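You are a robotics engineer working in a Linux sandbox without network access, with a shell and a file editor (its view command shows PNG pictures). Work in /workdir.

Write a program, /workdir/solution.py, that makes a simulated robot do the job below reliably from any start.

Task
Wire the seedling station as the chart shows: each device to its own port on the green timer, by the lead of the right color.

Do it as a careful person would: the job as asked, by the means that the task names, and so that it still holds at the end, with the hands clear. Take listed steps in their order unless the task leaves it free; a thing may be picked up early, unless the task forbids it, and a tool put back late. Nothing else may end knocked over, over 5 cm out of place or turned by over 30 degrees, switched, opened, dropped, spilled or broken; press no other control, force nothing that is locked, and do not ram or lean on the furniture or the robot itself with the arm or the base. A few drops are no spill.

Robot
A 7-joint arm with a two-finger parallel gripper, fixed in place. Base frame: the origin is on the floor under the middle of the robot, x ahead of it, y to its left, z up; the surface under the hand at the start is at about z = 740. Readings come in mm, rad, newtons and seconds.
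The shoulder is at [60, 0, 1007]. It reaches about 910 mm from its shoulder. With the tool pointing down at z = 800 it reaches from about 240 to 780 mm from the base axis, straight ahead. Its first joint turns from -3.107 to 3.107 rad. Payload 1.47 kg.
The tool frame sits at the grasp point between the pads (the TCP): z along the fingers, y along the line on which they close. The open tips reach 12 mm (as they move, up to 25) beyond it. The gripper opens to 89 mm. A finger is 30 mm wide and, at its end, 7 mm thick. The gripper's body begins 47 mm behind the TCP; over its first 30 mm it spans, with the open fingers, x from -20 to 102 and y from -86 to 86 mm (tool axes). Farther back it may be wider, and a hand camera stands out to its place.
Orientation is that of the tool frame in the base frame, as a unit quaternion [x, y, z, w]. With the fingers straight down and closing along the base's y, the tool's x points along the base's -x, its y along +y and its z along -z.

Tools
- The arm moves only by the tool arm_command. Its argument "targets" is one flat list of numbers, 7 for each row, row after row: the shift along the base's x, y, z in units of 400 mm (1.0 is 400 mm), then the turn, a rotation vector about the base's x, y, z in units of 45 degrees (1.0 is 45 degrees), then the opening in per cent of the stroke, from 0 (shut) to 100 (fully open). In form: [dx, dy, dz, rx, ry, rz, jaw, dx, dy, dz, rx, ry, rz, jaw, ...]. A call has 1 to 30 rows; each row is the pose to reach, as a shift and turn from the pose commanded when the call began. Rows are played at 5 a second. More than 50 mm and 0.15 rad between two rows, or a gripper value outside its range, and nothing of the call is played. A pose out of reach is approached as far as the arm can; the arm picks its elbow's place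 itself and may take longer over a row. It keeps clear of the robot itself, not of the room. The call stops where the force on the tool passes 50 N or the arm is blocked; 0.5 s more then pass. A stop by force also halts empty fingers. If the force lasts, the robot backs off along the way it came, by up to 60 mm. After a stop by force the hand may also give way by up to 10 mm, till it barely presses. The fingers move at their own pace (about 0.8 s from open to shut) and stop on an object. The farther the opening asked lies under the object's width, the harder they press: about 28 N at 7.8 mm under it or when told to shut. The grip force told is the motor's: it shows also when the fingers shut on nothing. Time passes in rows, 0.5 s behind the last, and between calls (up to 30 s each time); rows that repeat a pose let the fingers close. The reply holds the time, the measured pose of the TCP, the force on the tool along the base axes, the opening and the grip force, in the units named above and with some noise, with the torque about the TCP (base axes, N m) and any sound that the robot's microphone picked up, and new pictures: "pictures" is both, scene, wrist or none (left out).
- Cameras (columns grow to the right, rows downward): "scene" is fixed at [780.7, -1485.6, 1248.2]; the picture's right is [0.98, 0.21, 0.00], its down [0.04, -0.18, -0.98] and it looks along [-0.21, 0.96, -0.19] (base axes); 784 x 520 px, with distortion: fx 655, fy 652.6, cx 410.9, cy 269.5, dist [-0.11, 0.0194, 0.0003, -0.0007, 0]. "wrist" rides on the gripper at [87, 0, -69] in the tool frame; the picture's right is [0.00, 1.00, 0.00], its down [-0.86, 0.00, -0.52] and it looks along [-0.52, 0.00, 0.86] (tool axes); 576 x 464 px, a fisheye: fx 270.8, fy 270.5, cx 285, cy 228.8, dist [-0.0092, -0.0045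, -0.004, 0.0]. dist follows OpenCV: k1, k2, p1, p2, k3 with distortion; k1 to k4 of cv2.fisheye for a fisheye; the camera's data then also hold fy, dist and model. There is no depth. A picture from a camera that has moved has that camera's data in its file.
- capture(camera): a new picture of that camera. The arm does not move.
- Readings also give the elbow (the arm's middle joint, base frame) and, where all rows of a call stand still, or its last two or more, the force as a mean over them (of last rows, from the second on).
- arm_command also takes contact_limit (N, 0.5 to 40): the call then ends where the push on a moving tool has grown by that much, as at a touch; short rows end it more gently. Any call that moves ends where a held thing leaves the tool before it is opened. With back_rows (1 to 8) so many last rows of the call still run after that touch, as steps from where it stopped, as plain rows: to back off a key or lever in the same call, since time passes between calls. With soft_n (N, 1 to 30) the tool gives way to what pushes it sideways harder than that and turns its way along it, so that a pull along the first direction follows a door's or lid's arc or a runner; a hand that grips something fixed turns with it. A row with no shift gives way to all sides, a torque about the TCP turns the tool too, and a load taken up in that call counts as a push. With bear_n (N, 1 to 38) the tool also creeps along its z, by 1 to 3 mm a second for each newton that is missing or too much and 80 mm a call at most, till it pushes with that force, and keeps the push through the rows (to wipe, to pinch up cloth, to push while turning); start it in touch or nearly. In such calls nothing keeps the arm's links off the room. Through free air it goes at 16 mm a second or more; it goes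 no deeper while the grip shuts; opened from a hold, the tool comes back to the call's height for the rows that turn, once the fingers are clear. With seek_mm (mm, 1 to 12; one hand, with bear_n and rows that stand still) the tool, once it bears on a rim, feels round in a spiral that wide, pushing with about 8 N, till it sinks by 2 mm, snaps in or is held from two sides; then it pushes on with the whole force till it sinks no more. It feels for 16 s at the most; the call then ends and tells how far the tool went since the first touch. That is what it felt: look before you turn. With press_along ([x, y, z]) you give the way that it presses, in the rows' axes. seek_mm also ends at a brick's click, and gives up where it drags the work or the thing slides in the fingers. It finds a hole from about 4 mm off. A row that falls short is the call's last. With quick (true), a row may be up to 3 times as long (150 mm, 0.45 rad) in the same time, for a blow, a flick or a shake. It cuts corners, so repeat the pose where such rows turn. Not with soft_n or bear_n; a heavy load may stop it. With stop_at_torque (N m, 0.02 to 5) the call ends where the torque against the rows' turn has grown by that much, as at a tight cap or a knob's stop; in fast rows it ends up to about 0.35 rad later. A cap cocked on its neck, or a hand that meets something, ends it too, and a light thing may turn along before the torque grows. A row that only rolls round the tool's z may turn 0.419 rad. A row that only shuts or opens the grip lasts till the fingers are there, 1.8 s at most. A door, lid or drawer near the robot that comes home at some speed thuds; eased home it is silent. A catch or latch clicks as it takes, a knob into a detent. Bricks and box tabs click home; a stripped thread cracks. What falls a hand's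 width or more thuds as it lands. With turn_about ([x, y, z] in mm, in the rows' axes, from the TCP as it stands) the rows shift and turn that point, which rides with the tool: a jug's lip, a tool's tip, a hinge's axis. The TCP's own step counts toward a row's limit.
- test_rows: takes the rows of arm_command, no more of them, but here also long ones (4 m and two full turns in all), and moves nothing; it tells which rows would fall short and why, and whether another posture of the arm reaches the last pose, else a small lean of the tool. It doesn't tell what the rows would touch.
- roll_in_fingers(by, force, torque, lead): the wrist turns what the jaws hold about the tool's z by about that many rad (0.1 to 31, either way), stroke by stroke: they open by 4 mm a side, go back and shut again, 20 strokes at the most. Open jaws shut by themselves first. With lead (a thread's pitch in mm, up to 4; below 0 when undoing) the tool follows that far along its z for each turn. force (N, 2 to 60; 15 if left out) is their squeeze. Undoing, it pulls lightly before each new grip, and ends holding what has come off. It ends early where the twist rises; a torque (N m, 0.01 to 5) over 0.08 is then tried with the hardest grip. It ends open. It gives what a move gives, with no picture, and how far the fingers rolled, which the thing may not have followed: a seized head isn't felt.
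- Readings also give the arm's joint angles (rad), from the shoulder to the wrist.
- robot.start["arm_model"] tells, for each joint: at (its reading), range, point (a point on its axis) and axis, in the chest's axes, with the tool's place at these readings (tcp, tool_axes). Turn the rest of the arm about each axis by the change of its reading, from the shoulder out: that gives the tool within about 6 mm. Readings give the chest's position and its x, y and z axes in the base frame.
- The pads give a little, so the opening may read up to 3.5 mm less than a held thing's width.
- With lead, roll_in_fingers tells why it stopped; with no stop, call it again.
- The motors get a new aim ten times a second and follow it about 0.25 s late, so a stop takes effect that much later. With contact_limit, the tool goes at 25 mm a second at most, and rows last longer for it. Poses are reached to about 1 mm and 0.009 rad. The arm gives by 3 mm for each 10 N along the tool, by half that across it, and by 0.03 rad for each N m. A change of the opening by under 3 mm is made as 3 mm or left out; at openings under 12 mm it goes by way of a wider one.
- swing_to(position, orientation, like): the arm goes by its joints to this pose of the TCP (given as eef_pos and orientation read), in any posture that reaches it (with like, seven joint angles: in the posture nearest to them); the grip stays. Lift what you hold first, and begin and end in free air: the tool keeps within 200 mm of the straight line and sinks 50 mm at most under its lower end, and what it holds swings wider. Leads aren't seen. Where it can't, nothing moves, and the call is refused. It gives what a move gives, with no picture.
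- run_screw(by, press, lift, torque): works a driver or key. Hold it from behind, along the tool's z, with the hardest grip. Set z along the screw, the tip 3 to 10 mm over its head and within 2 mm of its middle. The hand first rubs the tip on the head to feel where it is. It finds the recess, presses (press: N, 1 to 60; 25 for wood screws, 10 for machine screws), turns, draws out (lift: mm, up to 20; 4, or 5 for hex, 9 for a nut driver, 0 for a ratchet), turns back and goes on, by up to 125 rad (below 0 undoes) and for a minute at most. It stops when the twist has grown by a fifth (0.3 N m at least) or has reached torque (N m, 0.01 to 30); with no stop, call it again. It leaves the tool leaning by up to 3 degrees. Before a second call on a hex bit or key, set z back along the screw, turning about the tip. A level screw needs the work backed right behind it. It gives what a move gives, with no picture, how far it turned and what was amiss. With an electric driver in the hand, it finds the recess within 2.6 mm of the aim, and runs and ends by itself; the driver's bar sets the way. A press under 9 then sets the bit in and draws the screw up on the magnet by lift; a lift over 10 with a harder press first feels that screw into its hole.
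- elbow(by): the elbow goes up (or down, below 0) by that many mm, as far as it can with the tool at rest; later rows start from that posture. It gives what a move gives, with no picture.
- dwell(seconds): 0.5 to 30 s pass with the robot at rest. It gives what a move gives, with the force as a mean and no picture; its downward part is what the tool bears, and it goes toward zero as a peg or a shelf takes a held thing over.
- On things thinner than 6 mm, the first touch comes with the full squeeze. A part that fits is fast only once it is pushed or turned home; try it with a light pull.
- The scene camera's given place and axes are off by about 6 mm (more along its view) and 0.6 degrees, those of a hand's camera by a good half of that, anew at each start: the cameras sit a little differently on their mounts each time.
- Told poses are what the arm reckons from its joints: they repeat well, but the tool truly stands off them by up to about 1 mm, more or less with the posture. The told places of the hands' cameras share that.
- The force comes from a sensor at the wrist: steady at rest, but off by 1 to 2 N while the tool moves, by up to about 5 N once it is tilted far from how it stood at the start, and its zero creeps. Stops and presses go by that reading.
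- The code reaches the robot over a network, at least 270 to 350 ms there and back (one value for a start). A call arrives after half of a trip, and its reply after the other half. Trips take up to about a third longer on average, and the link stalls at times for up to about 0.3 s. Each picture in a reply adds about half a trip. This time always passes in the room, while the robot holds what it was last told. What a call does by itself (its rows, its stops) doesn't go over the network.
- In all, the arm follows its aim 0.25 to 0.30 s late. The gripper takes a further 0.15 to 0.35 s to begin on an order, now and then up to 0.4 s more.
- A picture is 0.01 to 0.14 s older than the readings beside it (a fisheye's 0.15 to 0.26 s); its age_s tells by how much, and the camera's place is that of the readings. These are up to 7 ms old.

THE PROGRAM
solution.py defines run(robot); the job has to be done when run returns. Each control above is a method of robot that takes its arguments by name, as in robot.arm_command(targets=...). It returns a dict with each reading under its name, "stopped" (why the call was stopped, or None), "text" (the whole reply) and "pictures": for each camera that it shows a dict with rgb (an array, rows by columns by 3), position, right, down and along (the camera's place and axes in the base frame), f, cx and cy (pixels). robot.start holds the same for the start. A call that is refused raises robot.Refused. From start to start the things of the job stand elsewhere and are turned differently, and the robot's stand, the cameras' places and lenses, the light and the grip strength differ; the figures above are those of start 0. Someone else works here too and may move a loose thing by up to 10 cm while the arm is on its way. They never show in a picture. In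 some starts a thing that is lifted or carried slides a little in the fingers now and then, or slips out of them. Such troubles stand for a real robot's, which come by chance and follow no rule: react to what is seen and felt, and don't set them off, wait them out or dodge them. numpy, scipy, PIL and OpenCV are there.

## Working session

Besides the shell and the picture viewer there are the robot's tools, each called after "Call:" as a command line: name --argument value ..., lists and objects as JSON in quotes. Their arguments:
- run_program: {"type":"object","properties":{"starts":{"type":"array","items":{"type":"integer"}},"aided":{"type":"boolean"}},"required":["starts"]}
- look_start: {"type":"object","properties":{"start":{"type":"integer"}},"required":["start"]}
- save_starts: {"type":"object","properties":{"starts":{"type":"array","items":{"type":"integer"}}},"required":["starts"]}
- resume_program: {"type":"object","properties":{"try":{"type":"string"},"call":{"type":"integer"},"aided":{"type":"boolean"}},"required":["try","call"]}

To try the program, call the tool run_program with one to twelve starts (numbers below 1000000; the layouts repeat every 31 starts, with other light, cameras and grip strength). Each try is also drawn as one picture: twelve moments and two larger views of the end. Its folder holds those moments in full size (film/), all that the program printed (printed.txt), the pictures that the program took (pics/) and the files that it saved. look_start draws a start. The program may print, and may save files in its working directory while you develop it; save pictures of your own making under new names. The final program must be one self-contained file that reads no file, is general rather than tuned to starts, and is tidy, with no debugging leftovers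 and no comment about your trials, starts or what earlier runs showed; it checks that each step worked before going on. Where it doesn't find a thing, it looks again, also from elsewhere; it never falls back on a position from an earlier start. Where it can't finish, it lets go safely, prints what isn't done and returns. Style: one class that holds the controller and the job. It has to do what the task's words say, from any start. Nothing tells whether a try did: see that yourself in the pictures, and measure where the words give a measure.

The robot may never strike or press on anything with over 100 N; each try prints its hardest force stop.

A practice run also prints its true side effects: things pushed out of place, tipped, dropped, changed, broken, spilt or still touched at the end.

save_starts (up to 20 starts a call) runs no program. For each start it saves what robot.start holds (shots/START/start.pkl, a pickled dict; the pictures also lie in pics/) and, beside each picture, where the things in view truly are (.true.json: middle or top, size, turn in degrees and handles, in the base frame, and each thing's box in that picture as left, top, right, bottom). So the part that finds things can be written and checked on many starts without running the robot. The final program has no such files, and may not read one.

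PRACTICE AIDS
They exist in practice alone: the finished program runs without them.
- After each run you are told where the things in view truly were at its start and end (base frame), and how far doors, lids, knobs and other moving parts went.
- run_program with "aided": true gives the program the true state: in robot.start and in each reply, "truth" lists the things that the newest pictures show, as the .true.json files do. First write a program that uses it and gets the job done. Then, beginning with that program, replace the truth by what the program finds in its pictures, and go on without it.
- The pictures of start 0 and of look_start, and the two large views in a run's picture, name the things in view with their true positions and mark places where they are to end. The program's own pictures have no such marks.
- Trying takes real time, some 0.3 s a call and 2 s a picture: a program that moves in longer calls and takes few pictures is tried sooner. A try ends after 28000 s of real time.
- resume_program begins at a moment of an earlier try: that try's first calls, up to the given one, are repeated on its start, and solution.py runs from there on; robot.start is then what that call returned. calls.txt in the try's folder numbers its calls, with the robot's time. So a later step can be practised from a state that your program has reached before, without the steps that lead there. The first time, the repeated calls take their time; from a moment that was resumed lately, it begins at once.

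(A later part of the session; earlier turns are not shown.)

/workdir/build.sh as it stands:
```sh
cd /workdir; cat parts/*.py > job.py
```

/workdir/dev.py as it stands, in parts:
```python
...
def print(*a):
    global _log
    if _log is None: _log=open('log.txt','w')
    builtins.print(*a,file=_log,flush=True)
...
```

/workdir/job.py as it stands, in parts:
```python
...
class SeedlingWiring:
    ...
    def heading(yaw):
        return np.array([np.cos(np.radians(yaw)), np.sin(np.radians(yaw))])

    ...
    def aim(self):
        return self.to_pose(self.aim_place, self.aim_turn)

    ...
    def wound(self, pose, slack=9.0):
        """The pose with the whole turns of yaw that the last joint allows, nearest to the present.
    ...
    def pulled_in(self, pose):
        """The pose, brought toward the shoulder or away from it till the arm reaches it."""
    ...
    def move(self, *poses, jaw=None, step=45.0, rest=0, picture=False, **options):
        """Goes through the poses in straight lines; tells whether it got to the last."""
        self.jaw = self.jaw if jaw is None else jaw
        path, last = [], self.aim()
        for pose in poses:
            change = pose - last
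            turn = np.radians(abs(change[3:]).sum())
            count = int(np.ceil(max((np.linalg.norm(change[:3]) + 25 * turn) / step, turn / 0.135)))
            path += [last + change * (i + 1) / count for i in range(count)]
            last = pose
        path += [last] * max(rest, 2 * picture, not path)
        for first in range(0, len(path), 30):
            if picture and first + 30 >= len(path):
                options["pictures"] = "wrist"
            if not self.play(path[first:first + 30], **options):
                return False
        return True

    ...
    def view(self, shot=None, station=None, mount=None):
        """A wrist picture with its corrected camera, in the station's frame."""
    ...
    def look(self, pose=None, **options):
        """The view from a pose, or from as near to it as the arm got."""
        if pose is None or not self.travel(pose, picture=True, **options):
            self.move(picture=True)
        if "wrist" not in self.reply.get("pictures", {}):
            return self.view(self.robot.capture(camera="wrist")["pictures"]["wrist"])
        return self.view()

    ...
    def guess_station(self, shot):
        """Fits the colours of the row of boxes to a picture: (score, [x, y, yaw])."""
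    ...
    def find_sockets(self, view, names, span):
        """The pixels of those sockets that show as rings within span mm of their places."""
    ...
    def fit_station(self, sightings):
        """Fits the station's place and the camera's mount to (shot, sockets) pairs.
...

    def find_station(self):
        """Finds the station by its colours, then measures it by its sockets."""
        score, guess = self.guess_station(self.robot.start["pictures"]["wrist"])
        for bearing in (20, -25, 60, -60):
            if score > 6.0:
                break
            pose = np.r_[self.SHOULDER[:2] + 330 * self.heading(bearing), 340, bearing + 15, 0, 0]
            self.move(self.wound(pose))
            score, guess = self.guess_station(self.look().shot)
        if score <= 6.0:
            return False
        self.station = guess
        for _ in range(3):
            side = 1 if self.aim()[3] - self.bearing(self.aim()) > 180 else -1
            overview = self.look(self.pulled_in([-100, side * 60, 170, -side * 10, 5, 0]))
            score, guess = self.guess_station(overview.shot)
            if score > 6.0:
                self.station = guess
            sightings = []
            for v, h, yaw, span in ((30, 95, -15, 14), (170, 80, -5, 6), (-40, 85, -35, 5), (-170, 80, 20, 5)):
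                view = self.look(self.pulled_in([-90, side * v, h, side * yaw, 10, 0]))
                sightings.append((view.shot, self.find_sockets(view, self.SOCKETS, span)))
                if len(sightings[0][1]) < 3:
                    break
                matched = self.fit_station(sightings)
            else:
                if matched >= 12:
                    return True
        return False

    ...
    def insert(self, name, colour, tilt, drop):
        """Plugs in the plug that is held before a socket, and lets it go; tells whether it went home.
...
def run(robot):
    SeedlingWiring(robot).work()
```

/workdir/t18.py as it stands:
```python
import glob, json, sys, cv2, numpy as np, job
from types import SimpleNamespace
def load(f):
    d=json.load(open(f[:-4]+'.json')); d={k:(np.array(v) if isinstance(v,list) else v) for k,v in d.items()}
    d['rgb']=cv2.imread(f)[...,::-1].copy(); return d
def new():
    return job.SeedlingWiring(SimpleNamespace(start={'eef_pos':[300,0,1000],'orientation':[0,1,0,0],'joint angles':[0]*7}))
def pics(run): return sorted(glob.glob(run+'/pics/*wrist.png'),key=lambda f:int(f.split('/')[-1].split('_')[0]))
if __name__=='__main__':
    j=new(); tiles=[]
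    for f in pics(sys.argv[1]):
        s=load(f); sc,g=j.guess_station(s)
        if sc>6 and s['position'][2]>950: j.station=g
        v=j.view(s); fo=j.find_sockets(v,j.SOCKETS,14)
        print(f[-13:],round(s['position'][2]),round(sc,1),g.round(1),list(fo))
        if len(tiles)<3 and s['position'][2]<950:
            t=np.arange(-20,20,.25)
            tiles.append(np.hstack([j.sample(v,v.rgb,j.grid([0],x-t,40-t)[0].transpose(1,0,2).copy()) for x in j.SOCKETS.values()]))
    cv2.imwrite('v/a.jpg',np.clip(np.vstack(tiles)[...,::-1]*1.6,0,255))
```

View /workdir/v/a.jpg

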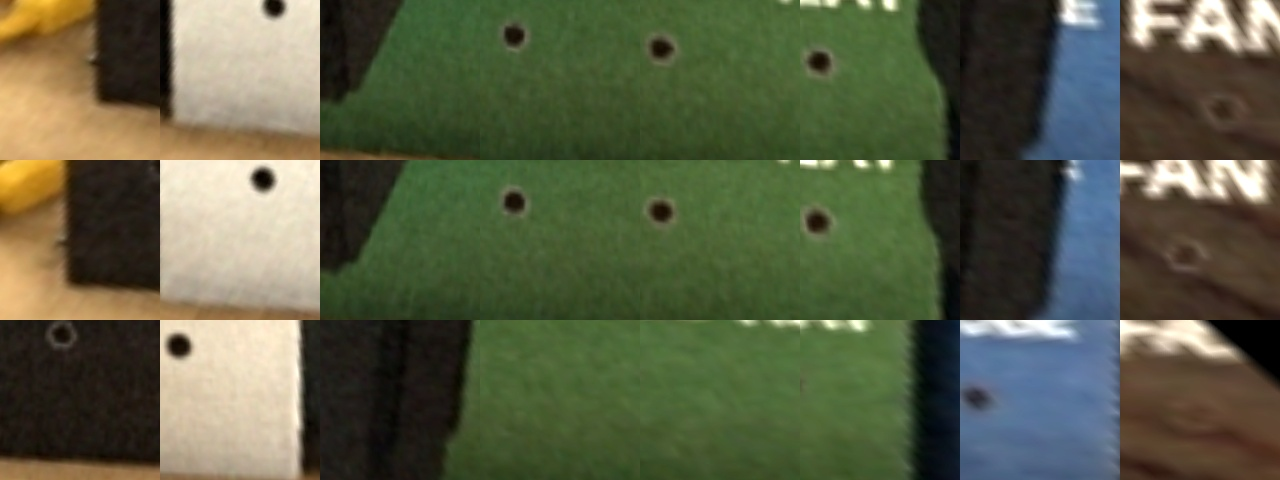

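```bash
cd /workdir && cp solution.py solution_v10.py && python - <<'E'
p='parts/30_station.py'; s=open(p).read()
old=s[s.index("    def find_station(self):"):]
tail=old[old.index("        return False\n",old.index("if matched >= 12")):][len("        return False\n"):]
new='''    def lock_on(self, shot):
        """Tries places round the station's guessed one, and keeps that which fits the most sockets in a picture."""
        guess, best = self.station, (3, self.station, np.zeros(6))
        for change in product((0, -16, 16), (0, -16, 16), (0, -6, 6)):
            self.station, self.mount = guess + change, np.zeros(6)
            for span in (12, 5):
                found = self.find_sockets(self.view(shot), self.SOCKETS, span)
                matched = self.fit_station([(shot, found)]) if len(found) > 2 else 0
            if matched > best[0]:
                best = (matched, self.station, self.mount)
        matched, self.station, self.mount = best
        return matched > 3

    def measure_station(self, side):
        """Fits the station's place to its sockets, seen from four places; tells whether they agree."""
        sightings = []
        for v, h, yaw in ((30, 95, -15), (170, 80, -5), (-40, 85, -35), (-170, 80, 20)):
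            shot = self.look(self.pulled_in([-90, side * v, h, side * yaw, 10, 0])).shot
            if not (sightings or self.lock_on(shot)):
                return False
            sightings.append((shot, self.find_sockets(self.view(shot), self.SOCKETS, 6)))
            matched = self.fit_station(sightings)
        return matched >= 12

    def find_station(self):
        """Finds the station by its colours, then measures it by its sockets, from another place if that fails."""
        score, guess = self.guess_station(self.robot.start["pictures"]["wrist"])
        for bearing in (20, -25, 60, -60):
            if score > 6.0:
                break
            pose = np.r_[self.SHOULDER[:2] + 330 * self.heading(bearing), 340, bearing + 15, 0, 0]
            self.move(self.wound(pose))
            score, guess = self.guess_station(self.look().shot)
        if score <= 6.0:
            return False
        self.station = guess
        side = 1 if self.aim()[3] - self.bearing(self.aim()) > 180 else -1
        for u, h, side in ((-100, 170, side), (-60, 230, -side), (-30, 280, side), (-120, 200, -side)):
            overview = self.look(self.pulled_in([u, side * 60, h, -side * 10, 5, 0]))
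            score, guess = self.guess_station(overview.shot)
            if score > 6.0:
                self.station = guess
            if self.measure_station(side):
                return True
        return False
'''
s=s.replace(old,new+tail)
open(p,'w').write(s)
E
sh build.sh; sed -n '/def find_station/,+30p' job.py | tail -9
cat > t19.py <<'E'
import glob, sys, time, numpy as np
from multiprocessing import Pool
from t18 import *
def pipeline(j,shots):
    sg=[]
    for s in shots:
        if not (sg or j.lock_on(s)): return 0
        sg.append((s,j.find_sockets(j.view(s),j.SOCKETS,6))); m=j.fit_station(sg)
    return m
def one(run):
    fs=pics(run)
    if len(fs)<6: return None
    S=[load(f) for f in fs[:6]]; j=new()
    s0,g0=j.guess_station(S[0]); s1,g1=j.guess_station(S[1])
    j.station=g1.copy(); t=time.process_time(); m=pipeline(j,S[2:6]); t=time.process_time()-t; ref=j.station.copy()
    rng=np.random.default_rng(int(run.split('start')[1])); k=new(); k.station=ref+rng.uniform(-1,1,3)*[20,20,8]
    m2=pipeline(k,S[2:6])
    return run[5:],s0,s1,g0-ref,g1-ref,m,m2,abs(k.station-ref).max(),t
if __name__=='__main__':
    runs=sorted(glob.glob('runs/02[4-9]*')+glob.glob('runs/03*'))
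    with Pool(2) as p: out=[o for o in p.map(one,runs) if o]
    print(len(out),'cpu',np.median([o[8] for o in out]),'min matched',sorted(o[5] for o in out)[:8])
    print('scores',np.sort([o[1] for o in out])[:8].round(1),np.sort([o[2] for o in out])[:8].round(1))
    print('overview err pct',np.percentile([abs(o[4]) for o in out],[50,90,100],axis=0).round(1).tolist())
    for o in out:
        if o[5]<14 or o[6]<12 or o[7]>1: print(o[0],round(o[1],1),round(o[2],1),o[4].round(1),o[5],o[6],round(o[7],1))
E
time python t19.py
```

```text
    # ------------------------------------------------------------------ seeing the leads

    @staticmethod
    def behind(eye, points, boxes):
        """Which points are hidden from the eye by one of the boxes."""
        way = (points - eye)[..., None, :] + 1e-9
        low, high = (boxes[:, 0::2] - eye) / way, (boxes[:, 1::2] - eye) / way
        enter, leave = np.minimum(low, high).max(-1), np.maximum(low, high).min(-1)
        return ((enter < leave) & (leave > 0) & (enter < 1)).any(-1)
Still running in the background as job /tmp/bash_jobs.1000/e8b22b59d358 (pid 12415).
```

```bash
cd /workdir && tail -n +10 /tmp/bash_jobs.1000/e8b22b59d358/stdout; cat /tmp/bash_jobs.1000/e8b22b59d358/stderr | tail -5
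```

```text
90 cpu 10.081634077499984 min matched [19, 19, 20, 20, 20, 20, 20, 20]
scores [5.9 6.  6.5 6.7 6.7 6.8 6.9 7.1] [5.5 6.6 6.7 6.7 6.7 6.8 6.8 6.8]
overview err pct [[5.0, 7.3, 0.9], [10.6, 16.6, 5.6], [19.1, 20.7, 6.4]]

real	15m11.887s
user	30m0.394s
sys	0m1.006s
```

Call:
save_starts --starts '[1000,1001,1002,1003,1004,1005,1006,1007,1008,1009,1010,1011,1012,1013,1014,1015,1016,1017,1018,1019]'

```text
shots/1000: start.pkl, pics/000_scene.true.json, pics/000_wrist.true.json
shots/1001: start.pkl, pics/000_scene.true.json, pics/000_wrist.true.json
shots/1002: start.pkl, pics/000_scene.true.json, pics/000_wrist.true.json
shots/1003: start.pkl, pics/000_scene.true.json, pics/000_wrist.true.json
shots/1004: start.pkl, pics/000_scene.true.json, pics/000_wrist.true.json
shots/1005: start.pkl, pics/000_scene.true.json, pics/000_wrist.true.json
shots/1006: start.pkl, pics/000_scene.true.json, pics/000_wrist.true.json
shots/1007: start.pkl, pics/000_scene.true.json, pics/000_wrist.true.json
shots/1008: start.pkl, pics/000_scene.true.json, pics/000_wrist.true.json
shots/1009: start.pkl, pics/000_scene.true.json, pics/000_wrist.true.json
shots/1010: start.pkl, pics/000_scene.true.json, pics/000_wrist.true.json
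shots/1011: start.pkl, pics/000_scene.true.json, pics/000_wrist.true.json
shots/1012: start.pkl, pics/000_scene.true.json, pics/000_wrist.true.json
shots/1013: start.pkl, pics/000_scene.true.json, pics/000_wrist.true.json
shots/1014: start.pkl, pics/000_scene.true.json, pics/000_wrist.true.json
shots/1015: start.pkl, pics/000_scene.true.json, pics/000_wrist.true.json
shots/1016: start.pkl, pics/000_scene.true.json, pics/000_wrist.true.json
shots/1017: start.pkl, pics/000_scene.true.json, pics/000_wrist.true.json
shots/1018: start.pkl, pics/000_scene.true.json, pics/000_wrist.true.json
shots/1019: start.pkl, pics/000_scene.true.json, pics/000_wrist.true.json
```

Call:
save_starts --starts '[1020,1021,1022,1023,1024,1025,1026,1027,1028,1029,1030,1031,1032,1033,1034,1035,1036,1037,1038,1039]'

```text
shots/1020: start.pkl, pics/000_scene.true.json, pics/000_wrist.true.json
shots/1021: start.pkl, pics/000_scene.true.json, pics/000_wrist.true.json
shots/1022: start.pkl, pics/000_scene.true.json, pics/000_wrist.true.json
shots/1023: start.pkl, pics/000_scene.true.json, pics/000_wrist.true.json
shots/1024: start.pkl, pics/000_scene.true.json, pics/000_wrist.true.json
shots/1025: start.pkl, pics/000_scene.true.json, pics/000_wrist.true.json
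shots/1026: start.pkl, pics/000_scene.true.json, pics/000_wrist.true.json
shots/1027: start.pkl, pics/000_scene.true.json, pics/000_wrist.true.json
shots/1028: start.pkl, pics/000_scene.true.json, pics/000_wrist.true.json
shots/1029: start.pkl, pics/000_scene.true.json, pics/000_wrist.true.json
shots/1030: start.pkl, pics/000_scene.true.json, pics/000_wrist.true.json
shots/1031: start.pkl, pics/000_scene.true.json, pics/000_wrist.true.json
shots/1032: start.pkl, pics/000_scene.true.json, pics/000_wrist.true.json
shots/1033: start.pkl, pics/000_scene.true.json, pics/000_wrist.true.json
shots/1034: start.pkl, pics/000_scene.true.json, pics/000_wrist.true.json
shots/1035: start.pkl, pics/000_scene.true.json, pics/000_wrist.true.json
shots/1036: start.pkl, pics/000_scene.true.json, pics/000_wrist.true.json
shots/1037: start.pkl, pics/000_scene.true.json, pics/000_wrist.true.json
shots/1038: start.pkl, pics/000_scene.true.json, pics/000_wrist.true.json
shots/1039: start.pkl, pics/000_scene.true.json, pics/000_wrist.true.json
```

Call:
save_starts --starts '[1040,1041,1042,1043,1044,1045,1046,1047,1048,1049,1050,1051,1052,1053,1054,1055,1056,1057,1058,1059]'

```text
shots/1040: start.pkl, pics/000_scene.true.json, pics/000_wrist.true.json
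shots/1041: start.pkl, pics/000_scene.true.json, pics/000_wrist.true.json
shots/1042: start.pkl, pics/000_scene.true.json, pics/000_wrist.true.json
shots/1043: start.pkl, pics/000_scene.true.json, pics/000_wrist.true.json
shots/1044: start.pkl, pics/000_scene.true.json, pics/000_wrist.true.json
shots/1045: start.pkl, pics/000_scene.true.json, pics/000_wrist.true.json
shots/1046: start.pkl, pics/000_scene.true.json, pics/000_wrist.true.json
shots/1047: start.pkl, pics/000_scene.true.json, pics/000_wrist.true.json
shots/1048: start.pkl, pics/000_scene.true.json, pics/000_wrist.true.json
shots/1049: start.pkl, pics/000_scene.true.json, pics/000_wrist.true.json
shots/1050: start.pkl, pics/000_scene.true.json, pics/000_wrist.true.json
shots/1051: start.pkl, pics/000_scene.true.json, pics/000_wrist.true.json
shots/1052: start.pkl, pics/000_scene.true.json, pics/000_wrist.true.json
shots/1053: start.pkl, pics/000_scene.true.json, pics/000_wrist.true.json
shots/1054: start.pkl, pics/000_scene.true.json, pics/000_wrist.true.json
shots/1055: start.pkl, pics/000_scene.true.json, pics/000_wrist.true.json
shots/1056: start.pkl, pics/000_scene.true.json, pics/000_wrist.true.json
shots/1057: start.pkl, pics/000_scene.true.json, pics/000_wrist.true.json
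shots/1058: start.pkl, pics/000_scene.true.json, pics/000_wrist.true.json
shots/1059: start.pkl, pics/000_scene.true.json, pics/000_wrist.true.json
```

```bash
cd /workdir && cat > t20.py <<'E'
import glob, pickle, numpy as np
from t18 import *
j=new(); res={}
for d in glob.glob('shots/*'):
    n=int(d.split('/')[1]); s=pickle.load(open(d+'/start.pkl','rb'))['pictures']['wrist']
    res[n]=j.guess_station(s)
ref={}
for k in range(31):
    ref[k]=max((res[n] for n in res if n%31==k),key=lambda r:r[0])[1]
rows=sorted((round(float(sc),1),n,(g-ref[n%31]).round(0).tolist()) for n,(sc,g) in res.items())
print(len(rows)); print(*rows[:9],sep='\n'); print('big err',[r for r in rows if max(map(abs,r[2]))>20])
# pictures without the station: what do false fits score?
import os
low=[]
for run in sorted(glob.glob('runs/031*'))[:4]:
    for f in pics(run)[6:]:
        s=load(f); sc,g=j.guess_station(s); e=g-ref[int(run.split('start')[1])%31]
        if abs(e[:2]).max()>45 or abs(e[2])>15: low.append(round(float(sc),1))
print('false fits',sorted(low)[-10:],len(low))
E
timeout 550 python t20.py
```

```text
91
(5.4, 1032, [-7.0, 14.0, 2.0])
(6.2, 1024, [-2.0, 3.0, 0.0])
(6.3, 1003, [13.0, -0.0, -3.0])
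(6.3, 1030, [1.0, -2.0, 2.0])
(6.4, 1015, [18.0, -0.0, -2.0])
(6.4, 1020, [-12.0, 1.0, -5.0])
(6.8, 7, [0.0, 0.0, 0.0])
(6.9, 6, [0.0, 2.0, 0.0])
(6.9, 1018, [-1.0, 3.0, -2.0])
big err []
false fits [3.8, 3.8, 3.8, 3.8, 3.9, 3.9, 3.9, 4.0, 4.0, 4.7] 151
```

```bash
cd /workdir && python - <<'E'
p='parts/30_station.py'; s=open(p).read()
old='''            score, guess = self.guess_station(self.look().shot)
        if score <= 6.0:
'''
assert old in s
s=s.replace(old,'''            score, guess = max((score, guess), self.guess_station(self.look().shot), key=lambda fit: fit[0])
        if score < 5.0:
''')
s=s.replace('''        side = 1 if self.aim()[3] - self.bearing(self.aim()) > 180 else -1
        for u, h, side in ((-100, 170, side), (-60, 230, -side), (-30, 280, side), (-120, 200, -side)):
''','''        near = 1 if self.aim()[3] - self.bearing(self.aim()) > 180 else -1
        for u, h, side in ((-100, 170, near), (-60, 230, -near), (-30, 280, near), (-120, 200, -near)):
''')
open(p,'w').write(s)
E
sh build.sh; cat > solution.py <<'E'
import sys; sys.path.insert(0,'/workdir')
import job
class T(job.SeedlingWiring):
    def measure_station(self, side):
        ok=super().measure_station(side); print(side, ok, self.station.round(1), [round(q,1) for q in self.reply['joint angles'][:3]]); return False
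def run(robot):
    T(robot).find_station()
E
```

```text
(no output)
```

Call:
run_program --starts '[416,1032,1024]' --aided true

```text
start 416: the program ran to its end; ended at 106 s after 24 calls; force stops 0; side effects: none; picture: runs/035_start416/film.png
truly, at the start (base frame, mm): red lead middle [556.0, 61.0, 743.0]; red plug middle [629.0, 197.0, 748.0], turned -38.0 degrees; red plug middle [667.0, 167.0, 748.0], turned -38.0 degrees; yellow lead middle [58.0, 542.0, 743.0]; yellow plug middle [128.0, 632.0, 748.0], turned -50.0 degrees; yellow plug middle [159.0, 595.0, 748.0], turned -50.0 degrees; blue lead middle [657.0, -16.0, 743.0]; blue plug middle [704.0, 88.0, 748.0], turned -36.0 degrees; blue plug middle [743.0, 60.0, 748.0], turned -36.0 degrees; white lead middle [-62.0, 669.0, 742.0]
truly, at the end (base frame, mm): red lead middle [556.0, 61.0, 743.0]; red plug middle [629.0, 197.0, 748.0], turned -38.0 degrees; red plug middle [667.0, 167.0, 748.0], turned -38.0 degrees; yellow lead middle [58.0, 542.0, 743.0]; yellow plug middle [128.0, 632.0, 748.0], turned -50.0 degrees; yellow plug middle [159.0, 595.0, 748.0], turned -50.0 degrees; blue lead middle [657.0, -16.0, 743.0]; blue plug middle [704.0, 88.0, 748.0], turned -36.0 degrees; blue plug middle [743.0, 60.0, 748.0], turned -36.0 degrees; white lead middle [-62.0, 669.0, 742.0]; white plug middle [67.0, 751.0, 748.0], turned -67.0 degrees; white plug middle [86.0, 707.0, 748.0], turned -67.0 degrees; seedling flat middle [412.0, 719.0, 779.0], turned -45.0 degrees
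1 True [362.  331.9  45. ] [0.9, -0.2, -0.6]
-1 True [360.7 331.9  44.9] [1.6, -0.1, -0.2]
1 True [360.7 331.9  45. ] [0.6, -0.1, -0.3]
-1 True [360.8 332.5  45. ] [1.3, -0.1, 0.0]

start 1032: the program ran to its end; ended at 119 s after 27 calls; force stops 0; side effects: none; picture: runs/035_start1032/film.png
truly, at the start (base frame, mm): red lead middle [603.0, 78.0, 799.0]; yellow lead middle [174.0, 598.0, 743.0]; yellow plug middle [270.0, 661.0, 748.0], turned -69.0 degrees; yellow plug middle [287.0, 617.0, 748.0], turned -69.0 degrees; blue lead middle [640.0, 42.0, 743.0]; white lead middle [45.0, 586.0, 742.0]; white plug middle [126.0, 717.0, 748.0], turned -41.0 degrees; white plug middle [162.0, 686.0, 748.0], turned -41.0 degrees
truly, at the end (base frame, mm): red lead middle [603.0, 78.0, 799.0]; red plug middle [712.0, 133.0, 748.0], turned -51.0 degrees; yellow lead middle [174.0, 598.0, 743.0]; blue lead middle [640.0, 42.0, 743.0]; blue plug middle [741.0, 96.0, 748.0], turned -74.0 degrees; blue plug middle [754.0, 50.0, 748.0], turned -74.0 degrees; white lead middle [45.0, 586.0, 742.0]; wiring chart middle [704.0, 418.0, 873.0], turned -57.0 degrees
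-1 True [395.7 296.5  44.9] [1.2, -0.1, -0.0]
1 True [394.9 296.5  45. ] [0.5, -0.1, -0.2]
-1 True [395.9 296.5  44.9] [1.2, -0.1, 0.0]
1 True [396.  296.1  44.9] [0.5, -0.1, -0.2]

start 1024: the program ran to its end; ended at 105 s after 24 calls; force stops 0; side effects: none; picture: runs/035_start1024/film.png
truly, at the start (base frame, mm): red lead middle [673.0, 119.0, 742.0]; red plug middle [773.0, 241.0, 748.0], turned -60.0 degrees; red plug middle [797.0, 200.0, 748.0], turned -60.0 degrees; yellow lead middle [76.0, 541.0, 743.0]; yellow plug middle [177.0, 595.0, 748.0], turned -74.0 degrees; yellow plug middle [190.0, 549.0, 748.0], turned -74.0 degrees; blue lead middle [739.0, -38.0, 743.0]; blue plug middle [795.0, 62.0, 748.0], turned -41.0 degrees; blue plug middle [831.0, 30.0, 748.0], turned -41.0 degrees; white lead middle [146.0, 632.0, 742.0]; white plug middle [291.0, 683.0, 748.0], turned -80.0 degrees; white plug middle [300.0, 635.0, 748.0], turned -80.0 degrees
truly, at the end (base frame, mm): red lead middle [673.0, 119.0, 742.0]; red plug middle [773.0, 241.0, 748.0], turned -60.0 degrees; red plug middle [797.0, 200.0, 748.0], turned -60.0 degrees; yellow lead middle [76.0, 541.0, 743.0]; yellow plug middle [177.0, 595.0, 748.0], turned -74.0 degrees; yellow plug middle [190.0, 549.0, 748.0], turned -74.0 degrees; blue lead middle [739.0, -38.0, 743.0]; blue plug middle [795.0, 62.0, 748.0], turned -41.0 degrees; blue plug middle [831.0, 30.0, 748.0], turned -41.0 degrees; white lead middle [146.0, 632.0, 742.0]; white plug middle [291.0, 683.0, 748.0], turned -80.0 degrees; white plug middle [300.0, 635.0, 748.0], turned -80.0 degrees; seedling flat middle [483.0, 719.0, 779.0], turned -45.0 degrees
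1 True [432.7 332.2  45. ] [0.8, 0.1, -0.5]
-1 True [432.1 333.   44.7] [1.2, 0.0, -0.1]
1 True [432.8 332.5  44.9] [0.8, 0.1, -0.5]
-1 True [432.4 332.3  44.8] [1.2, 0.0, -0.0]
```

```bash
cd /workdir && sh build.sh && cp job.py solution.py && cp -r parts parts_v11 && cp solution.py solution_v11.py; awk 'length>120' solution.py; grep -n "^class \|^def \|open(\|truth\|workdir" solution.py; python -c "import solution"
```

```text
23:class SeedlingWiring:
1345:def run(robot):
```

Call:
run_program --starts '[500,501,502,503,504,505,506,507,508,509,510,511]'

```text
start 500: the program ran to its end; ended at 941 s after 352 calls; force stops 0; side effects: none; picture: runs/036_start500/film.png
truly, at the start (base frame, mm): red lead middle [584.0, 148.0, 743.0]; yellow lead middle [163.0, 655.0, 748.0]; yellow plug middle [214.0, 751.0, 748.0], turned -31.0 degrees; yellow plug middle [255.0, 726.0, 748.0], turned -31.0 degrees; blue lead middle [581.0, 40.0, 744.0]; blue plug middle [678.0, 98.0, 748.0], turned -68.0 degrees; white lead middle [-12.0, 542.0, 740.0]; white plug middle [78.0, 666.0, 748.0], turned -45.0 degrees; white plug middle [112.0, 632.0, 748.0], turned -45.0 degrees
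truly, at the end (base frame, mm): red lead middle [229.0, 379.0, 760.0]; red plug middle [181.0, 559.0, 779.0], turned -45.0 degrees; red plug middle [404.0, 337.0, 780.0], turned -47.0 degrees; yellow lead middle [240.0, 388.0, 763.0]; yellow plug middle [238.0, 503.0, 780.0], turned -45.0 degrees; yellow plug middle [331.0, 410.0, 780.0], turned 135.0 degrees; blue lead middle [347.0, 261.0, 759.0]; blue plug middle [460.0, 281.0, 779.0], turned -46.0 degrees; blue plug middle [367.0, 373.0, 780.0], turned -45.0 degrees; white lead middle [330.0, 263.0, 761.0]; white plug middle [516.0, 224.0, 780.0], turned -45.0 degrees; white plug middle [294.0, 447.0, 780.0], turned -45.0 degrees

start 501: the program ran to its end; ended at 962 s after 352 calls; force stops 0; side effects: none; picture: runs/036_start501/film.png
truly, at the start (base frame, mm): red lead middle [689.0, 133.0, 743.0]; yellow lead middle [225.0, 590.0, 743.0]; blue lead middle [697.0, 17.0, 743.0]; blue plug middle [803.0, 61.0, 748.0], turned -80.0 degrees; blue plug middle [811.0, 13.0, 748.0], turned -80.0 degrees; white plug middle [294.0, 743.0, 748.0], turned -69.0 degrees
truly, at the end (base frame, mm): red lead middle [367.0, 330.0, 766.0]; red plug middle [510.0, 301.0, 780.0], turned -45.0 degrees; red plug middle [288.0, 524.0, 780.0], turned 135.0 degrees; yellow lead middle [341.0, 353.0, 764.0]; yellow plug middle [344.0, 467.0, 780.0], turned -45.0 degrees; yellow plug middle [436.0, 375.0, 780.0], turned -46.0 degrees; blue lead middle [452.0, 225.0, 759.0]; blue plug middle [565.0, 245.0, 780.0], turned -46.0 degrees; blue plug middle [473.0, 337.0, 779.0], turned -45.0 degrees; white lead middle [432.0, 266.0, 770.0]; white plug middle [622.0, 189.0, 779.0], turned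 -48.0 degrees; white plug middle [400.0, 411.0, 780.0], turned -45.0 degrees

start 502: the program ran to its end; ended at 768 s after 298 calls; force stops 0; side effects: none; picture: runs/036_start502/film.png
truly, at the start (base frame, mm): red lead middle [570.0, 164.0, 742.0]; red plug middle [649.0, 300.0, 748.0], turned -51.0 degrees; red plug middle [679.0, 263.0, 748.0], turned -51.0 degrees; yellow lead middle [68.0, 628.0, 742.0]; yellow plug middle [179.0, 649.0, 748.0], turned -71.0 degrees; blue lead middle [643.0, -20.0, 743.0]; blue plug middle [656.0, 93.0, 748.0], turned -19.0 degrees; blue plug middle [701.0, 78.0, 748.0], turned -19.0 degrees; white lead middle [-103.0, 642.0, 742.0]
truly, at the end (base frame, mm): red lead middle [184.0, 337.0, 755.0]; red plug middle [368.0, 301.0, 780.0], turned -46.0 degrees; red plug middle [146.0, 524.0, 780.0], turned -45.0 degrees; yellow lead middle [212.0, 349.0, 767.0]; yellow plug middle [203.0, 466.0, 780.0], turned -43.0 degrees; yellow plug middle [295.0, 374.0, 780.0], turned -45.0 degrees; blue lead middle [310.0, 224.0, 759.0]; blue plug middle [424.0, 244.0, 780.0], turned -46.0 degrees; blue plug middle [331.0, 337.0, 780.0], turned -44.0 degrees; white lead middle [287.0, 234.0, 761.0]; white plug middle [481.0, 189.0, 780.0], turned -45.0 degrees; white plug middle [258.0, 411.0, 780.0], turned -46.0 degrees

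start 503: the program ran to its end; ended at 1021 s after 390 calls; force stops 0; side effects: none; picture: runs/036_start503/film.png
truly, at the start (base frame, mm): red lead middle [688.0, 21.0, 743.0]; red plug middle [702.0, 177.0, 748.0], turned -18.0 degrees; red plug middle [754.0, 158.0, 749.0], turned -16.0 degrees; yellow lead middle [222.0, 574.0, 743.0]; yellow plug middle [291.0, 658.0, 748.0], turned -41.0 degrees; yellow plug middle [327.0, 627.0, 748.0], turned -41.0 degrees; blue lead middle [700.0, 77.0, 744.0]; blue plug middle [802.0, 132.0, 748.0], turned -73.0 degrees; blue plug middle [813.0, 84.0, 748.0], turned -73.0 degrees; white lead middle [77.0, 647.0, 742.0]; white plug middle [169.0, 770.0, 748.0], turned -46.0 degrees; white plug middle [203.0, 735.0, 748.0], turned -46.0 degrees
truly, at the end (base frame, mm): red lead middle [276.0, 287.0, 757.0]; red plug middle [475.0, 266.0, 780.0], turned 135.0 degrees; red plug middle [252.0, 488.0, 780.0], turned 135.0 degrees; yellow lead middle [311.0, 316.0, 765.0]; yellow plug middle [309.0, 431.0, 780.0], turned -43.0 degrees; yellow plug middle [400.0, 338.0, 780.0], turned -45.0 degrees; blue lead middle [419.0, 189.0, 758.0]; blue plug middle [530.0, 210.0, 780.0], turned -46.0 degrees; blue plug middle [438.0, 302.0, 779.0], turned -45.0 degrees; white lead middle [386.0, 203.0, 759.0]; white plug middle [586.0, 152.0, 780.0], turned -45.0 degrees; white plug middle [365.0, 376.0, 780.0], turned -45.0 degrees

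start 504: the program ran to its end; ended at 840 s after 322 calls; force stops 0; side effects: none; picture: runs/036_start504/film.png
truly, at the start (base frame, mm): red lead middle [655.0, 152.0, 742.0]; red plug middle [747.0, 276.0, 748.0], turned -46.0 degrees; red plug middle [781.0, 241.0, 748.0], turned -46.0 degrees; yellow lead middle [188.0, 645.0, 745.0]; yellow plug middle [280.0, 710.0, 749.0], turned -69.0 degrees; yellow plug middle [299.0, 674.0, 748.0], turned -64.0 degrees; blue lead middle [688.0, 21.0, 743.0]; blue plug middle [719.0, 131.0, 748.0], turned -28.0 degrees; blue plug middle [762.0, 108.0, 748.0], turned -28.0 degrees; white lead middle [181.0, 639.0, 743.0]; white plug middle [210.0, 790.0, 748.0], turned -22.0 degrees; white plug middle [255.0, 773.0, 748.0], turned -21.0 degrees
truly, at the end (base frame, mm): red lead middle [303.0, 383.0, 754.0]; red plug middle [474.0, 336.0, 779.0], turned -46.0 degrees; red plug middle [252.0, 559.0, 780.0], turned -43.0 degrees; yellow lead middle [294.0, 399.0, 759.0]; yellow plug middle [309.0, 501.0, 779.0], turned -42.0 degrees; yellow plug middle [401.0, 410.0, 780.0], turned -46.0 degrees; blue lead middle [418.0, 260.0, 759.0]; blue plug middle [530.0, 280.0, 779.0], turned -46.0 degrees; blue plug middle [438.0, 372.0, 780.0], turned -44.0 degrees; white lead middle [392.0, 313.0, 771.0]; white plug middle [364.0, 445.0, 780.0], turned -44.0 degrees; white plug middle [587.0, 224.0, 780.0], turned -45.0 degrees

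start 505: the program ran to its end; ended at 1726 s after 589 calls; force stops 0; side effects: none; picture: runs/036_start505/film.png
truly, at the start (base frame, mm): red lead middle [603.0, 78.0, 799.0]; red plug middle [680.0, 169.0, 750.0], turned -51.0 degrees; red plug middle [712.0, 133.0, 748.0], turned -51.0 degrees; yellow lead middle [174.0, 598.0, 743.0]; yellow plug middle [270.0, 661.0, 748.0], turned -69.0 degrees; yellow plug middle [287.0, 617.0, 748.0], turned -69.0 degrees; blue lead middle [640.0, 42.0, 743.0]; blue plug middle [741.0, 96.0, 748.0], turned -74.0 degrees; blue plug middle [754.0, 50.0, 748.0], turned -74.0 degrees; white lead middle [45.0, 586.0, 742.0]
truly, at the end (base frame, mm): red lead middle [272.0, 268.0, 764.0]; red plug middle [439.0, 231.0, 780.0], turned 8.0 degrees; red plug middle [217.0, 453.0, 780.0], turned -45.0 degrees; yellow lead middle [252.0, 284.0, 759.0]; yellow plug middle [366.0, 304.0, 780.0], turned -46.0 degrees; yellow plug middle [273.0, 396.0, 780.0], turned -45.0 degrees; blue lead middle [382.0, 156.0, 759.0]; blue plug middle [494.0, 174.0, 780.0], turned -46.0 degrees; blue plug middle [402.0, 267.0, 780.0], turned -45.0 degrees; white lead middle [363.0, 158.0, 761.0]; white plug middle [552.0, 118.0, 780.0], turned -46.0 degrees; white plug middle [328.0, 340.0, 780.0], turned -45.0 degrees

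start 506: the program ran to its end; ended at 1083 s after 388 calls; force stops 0; side effects: none; picture: runs/036_start506/film.png
truly, at the start (base frame, mm): red lead middle [650.0, 177.0, 743.0]; red plug middle [691.0, 325.0, 748.0], turned -25.0 degrees; red plug middle [735.0, 304.0, 748.0], turned -25.0 degrees; yellow lead middle [183.0, 642.0, 745.0]; yellow plug middle [217.0, 738.0, 748.0], turned -12.0 degrees; yellow plug middle [264.0, 728.0, 748.0], turned -12.0 degrees; blue lead middle [695.0, 184.0, 744.0]; blue plug middle [800.0, 240.0, 748.0], turned -69.0 degrees; blue plug middle [804.0, 191.0, 748.0], turned -71.0 degrees; white lead middle [45.0, 641.0, 742.0]; white plug middle [97.0, 786.0, 748.0], turned -29.0 degrees; white plug middle [139.0, 763.0, 748.0], turned -29.0 degrees; wiring chart middle [710.0, 555.0, 873.0], turned -43.0 degrees
truly, at the end (base frame, mm): red lead middle [259.0, 355.0, 765.0]; red plug middle [182.0, 558.0, 780.0], turned -42.0 degrees; red plug middle [404.0, 336.0, 781.0], turned -44.0 degrees; yellow lead middle [255.0, 450.0, 768.0]; yellow plug middle [238.0, 502.0, 779.0], turned -44.0 degrees; yellow plug middle [331.0, 410.0, 780.0], turned -45.0 degrees; blue lead middle [325.0, 308.0, 760.0]; blue plug middle [459.0, 281.0, 780.0], turned -47.0 degrees; blue plug middle [367.0, 373.0, 780.0], turned -45.0 degrees; white lead middle [316.0, 258.0, 765.0]; white plug middle [517.0, 224.0, 780.0], turned -45.0 degrees; white plug middle [294.0, 447.0, 780.0], turned -45.0 degrees

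start 507: the program ran to its end; ended at 878 s after 349 calls; force stops 0; side effects: none; picture: runs/036_start507/film.png
truly, at the start (base frame, mm): red lead middle [663.0, 36.0, 742.0]; red plug middle [768.0, 153.0, 748.0], turned -64.0 degrees; red plug middle [789.0, 110.0, 748.0], turned -64.0 degrees; yellow lead middle [192.0, 477.0, 743.0]; yellow plug middle [227.0, 586.0, 748.0], turned -30.0 degrees; yellow plug middle [269.0, 562.0, 748.0], turned -30.0 degrees; blue lead middle [772.0, 0.0, 743.0]; blue plug middle [839.0, 92.0, 748.0], turned -48.0 degrees; blue plug middle [871.0, 56.0, 748.0], turned -48.0 degrees; white lead middle [135.0, 687.0, 742.0]; white plug middle [283.0, 727.0, 748.0], turned -84.0 degrees; white plug middle [288.0, 680.0, 748.0], turned -84.0 degrees
truly, at the end (base frame, mm): red lead middle [332.0, 268.0, 768.0]; red plug middle [288.0, 453.0, 780.0], turned -45.0 degrees; red plug middle [510.0, 230.0, 780.0], turned -45.0 degrees; yellow lead middle [352.0, 278.0, 766.0]; yellow plug middle [344.0, 396.0, 780.0], turned -45.0 degrees; yellow plug middle [437.0, 304.0, 780.0], turned -45.0 degrees; blue lead middle [453.0, 155.0, 763.0]; blue plug middle [566.0, 175.0, 780.0], turned -45.0 degrees; blue plug middle [474.0, 267.0, 780.0], turned -45.0 degrees; white lead middle [428.0, 160.0, 765.0]; white plug middle [623.0, 118.0, 780.0], turned -45.0 degrees; white plug middle [400.0, 341.0, 780.0], turned -45.0 degrees

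start 508: the program ran to its end; ended at 873 s after 323 calls; force stops 0; side effects: none; picture: runs/036_start508/film.png
truly, at the start (base frame, mm): red lead middle [650.0, 46.0, 742.0]; red plug middle [711.0, 174.0, 748.0], turned -16.0 degrees; red plug middle [757.0, 161.0, 748.0], turned -16.0 degrees; yellow lead middle [205.0, 558.0, 742.0]; yellow plug middle [264.0, 651.0, 748.0], turned -37.0 degrees; blue lead middle [670.0, -22.0, 743.0]; blue plug middle [735.0, 71.0, 748.0], turned -47.0 degrees; blue plug middle [768.0, 36.0, 748.0], turned -47.0 degrees; white lead middle [110.0, 573.0, 742.0]
truly, at the end (base frame, mm): red lead middle [323.0, 332.0, 761.0]; red plug middle [252.0, 488.0, 780.0], turned -45.0 degrees; red plug middle [475.0, 266.0, 780.0], turned -45.0 degrees; yellow lead middle [312.0, 323.0, 762.0]; yellow plug middle [309.0, 432.0, 780.0], turned -44.0 degrees; yellow plug middle [401.0, 339.0, 780.0], turned -46.0 degrees; blue lead middle [417.0, 191.0, 760.0]; blue plug middle [530.0, 210.0, 780.0], turned -46.0 degrees; blue plug middle [438.0, 302.0, 780.0], turned -45.0 degrees; white lead middle [390.0, 202.0, 757.0]; white plug middle [587.0, 153.0, 780.0], turned -45.0 degrees; white plug middle [365.0, 376.0, 780.0], turned -45.0 degrees

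start 509: the program ran to its end; ended at 957 s after 358 calls; force stops 0; side effects: none; picture: runs/036_start509/film.png
truly, at the start (base frame, mm): red lead middle [556.0, 61.0, 743.0]; red plug middle [629.0, 197.0, 748.0], turned -38.0 degrees; red plug middle [667.0, 167.0, 748.0], turned -38.0 degrees; yellow lead middle [58.0, 542.0, 743.0]; yellow plug middle [128.0, 632.0, 748.0], turned -50.0 degrees; yellow plug middle [159.0, 595.0, 748.0], turned -50.0 degrees; blue lead middle [657.0, -16.0, 743.0]; blue plug middle [704.0, 88.0, 748.0], turned -36.0 degrees; blue plug middle [743.0, 60.0, 748.0], turned -36.0 degrees; white lead middle [-62.0, 669.0, 742.0]; white plug middle [67.0, 751.0, 748.0], turned -67.0 degrees; white plug middle [86.0, 707.0, 748.0], turned -67.0 degrees
truly, at the end (base frame, mm): red lead middle [253.0, 319.0, 766.0]; red plug middle [181.0, 488.0, 780.0], turned -45.0 degrees; red plug middle [403.0, 266.0, 779.0], turned -47.0 degrees; yellow lead middle [246.0, 317.0, 764.0]; yellow plug middle [238.0, 432.0, 780.0], turned -45.0 degrees; yellow plug middle [331.0, 339.0, 780.0], turned -45.0 degrees; blue lead middle [346.0, 190.0, 761.0]; blue plug middle [460.0, 210.0, 780.0], turned -45.0 degrees; blue plug middle [367.0, 302.0, 779.0], turned -44.0 degrees; white lead middle [323.0, 197.0, 758.0]; white plug middle [516.0, 152.0, 779.0], turned -45.0 degrees; white plug middle [294.0, 376.0, 780.0], turned -45.0 degrees

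start 510: the program ran to its end; ended at 857 s after 335 calls; force stops 0; side effects: none; picture: runs/036_start510/film.png
truly, at the start (base frame, mm): red lead middle [654.0, 35.0, 742.0]; red plug middle [765.0, 148.0, 748.0], turned -71.0 degrees; red plug middle [781.0, 102.0, 748.0], turned -71.0 degrees; yellow lead middle [220.0, 536.0, 743.0]; yellow plug middle [283.0, 632.0, 748.0], turned -45.0 degrees; yellow plug middle [317.0, 598.0, 748.0], turned -45.0 degrees; blue lead middle [746.0, -100.0, 743.0]; blue plug middle [797.0, 3.0, 748.0], turned -39.0 degrees; blue plug middle [834.0, -28.0, 748.0], turned -39.0 degrees; white lead middle [103.0, 491.0, 742.0]; white plug middle [175.0, 627.0, 748.0], turned -37.0 degrees; white plug middle [214.0, 598.0, 748.0], turned -37.0 degrees
truly, at the end (base frame, mm): red lead middle [325.0, 269.0, 757.0]; red plug middle [510.0, 230.0, 780.0], turned -45.0 degrees; red plug middle [287.0, 453.0, 779.0], turned -45.0 degrees; yellow lead middle [325.0, 288.0, 760.0]; yellow plug middle [437.0, 304.0, 780.0], turned -45.0 degrees; yellow plug middle [344.0, 396.0, 780.0], turned -45.0 degrees; blue lead middle [454.0, 153.0, 760.0]; blue plug middle [565.0, 174.0, 780.0], turned -46.0 degrees; blue plug middle [473.0, 266.0, 780.0], turned -45.0 degrees; white lead middle [438.0, 156.0, 761.0]; white plug middle [623.0, 118.0, 780.0], turned -45.0 degrees; white plug middle [399.0, 340.0, 780.0], turned -45.0 degrees

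start 511: the program ran to its end; ended at 879 s after 340 calls; force stops 0; side effects: none; picture: runs/036_start511/film.png
truly, at the start (base frame, mm): red lead middle [621.0, -63.0, 742.0]; red plug middle [700.0, 69.0, 748.0], turned -40.0 degrees; red plug middle [737.0, 38.0, 748.0], turned -40.0 degrees; yellow lead middle [247.0, 575.0, 743.0]; yellow plug middle [330.0, 654.0, 748.0], turned -59.0 degrees; yellow plug middle [355.0, 613.0, 748.0], turned -59.0 degrees; blue lead middle [803.0, -61.0, 743.0]; blue plug middle [846.0, 45.0, 748.0], turned -34.0 degrees; blue plug middle [886.0, 18.0, 748.0], turned -34.0 degrees; white lead middle [59.0, 558.0, 742.0]; white plug middle [179.0, 654.0, 748.0], turned -60.0 degrees; white plug middle [203.0, 613.0, 748.0], turned -60.0 degrees
truly, at the end (base frame, mm): red lead middle [324.0, 265.0, 758.0]; red plug middle [510.0, 230.0, 780.0], turned -45.0 degrees; red plug middle [288.0, 453.0, 780.0], turned -45.0 degrees; yellow lead middle [324.0, 284.0, 758.0]; yellow plug middle [437.0, 304.0, 780.0], turned -45.0 degrees; yellow plug middle [344.0, 396.0, 780.0], turned -44.0 degrees; blue lead middle [452.0, 156.0, 761.0]; blue plug middle [566.0, 175.0, 780.0], turned -45.0 degrees; blue plug middle [473.0, 266.0, 780.0], turned -45.0 degrees; white lead middle [438.0, 155.0, 760.0]; white plug middle [623.0, 117.0, 779.0], turned -45.0 degrees; white plug middle [400.0, 341.0, 780.0], turned -45.0 degrees
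```

```bash
cd /workdir && cmp solution.py solution_v11.py && echo same && wc -l solution.py && ls runs | tail -5 && cat last2.py && python last2.py runs/036*
```

```text
same
1346 solution.py
036_start507
036_start508
036_start509
036_start510
036_start511
import glob, sys, cv2, numpy as np
rows=[]
for d in sys.argv[1:]:
    fs=sorted(glob.glob(d+'/pics/*wrist*.png'),key=lambda f:int(f.split('/')[-1].split('_')[0]))[-2:]
    im=np.hstack([cv2.imread(f)[:200] for f in fs]); im=cv2.resize(im,None,fx=.66,fy=.66,interpolation=cv2.INTER_AREA)
    cv2.putText(im,d[-3:],(3,125),0,.6,(0,255,255),2); rows.append(im)
h,w=min(r.shape[0] for r in rows),min(r.shape[1] for r in rows); rows=[r[:h,:w] for r in rows]
cv2.imwrite('v/a.jpg',np.vstack([np.hstack(rows[i:i+2]) for i in range(0,len(rows),2)]))
```

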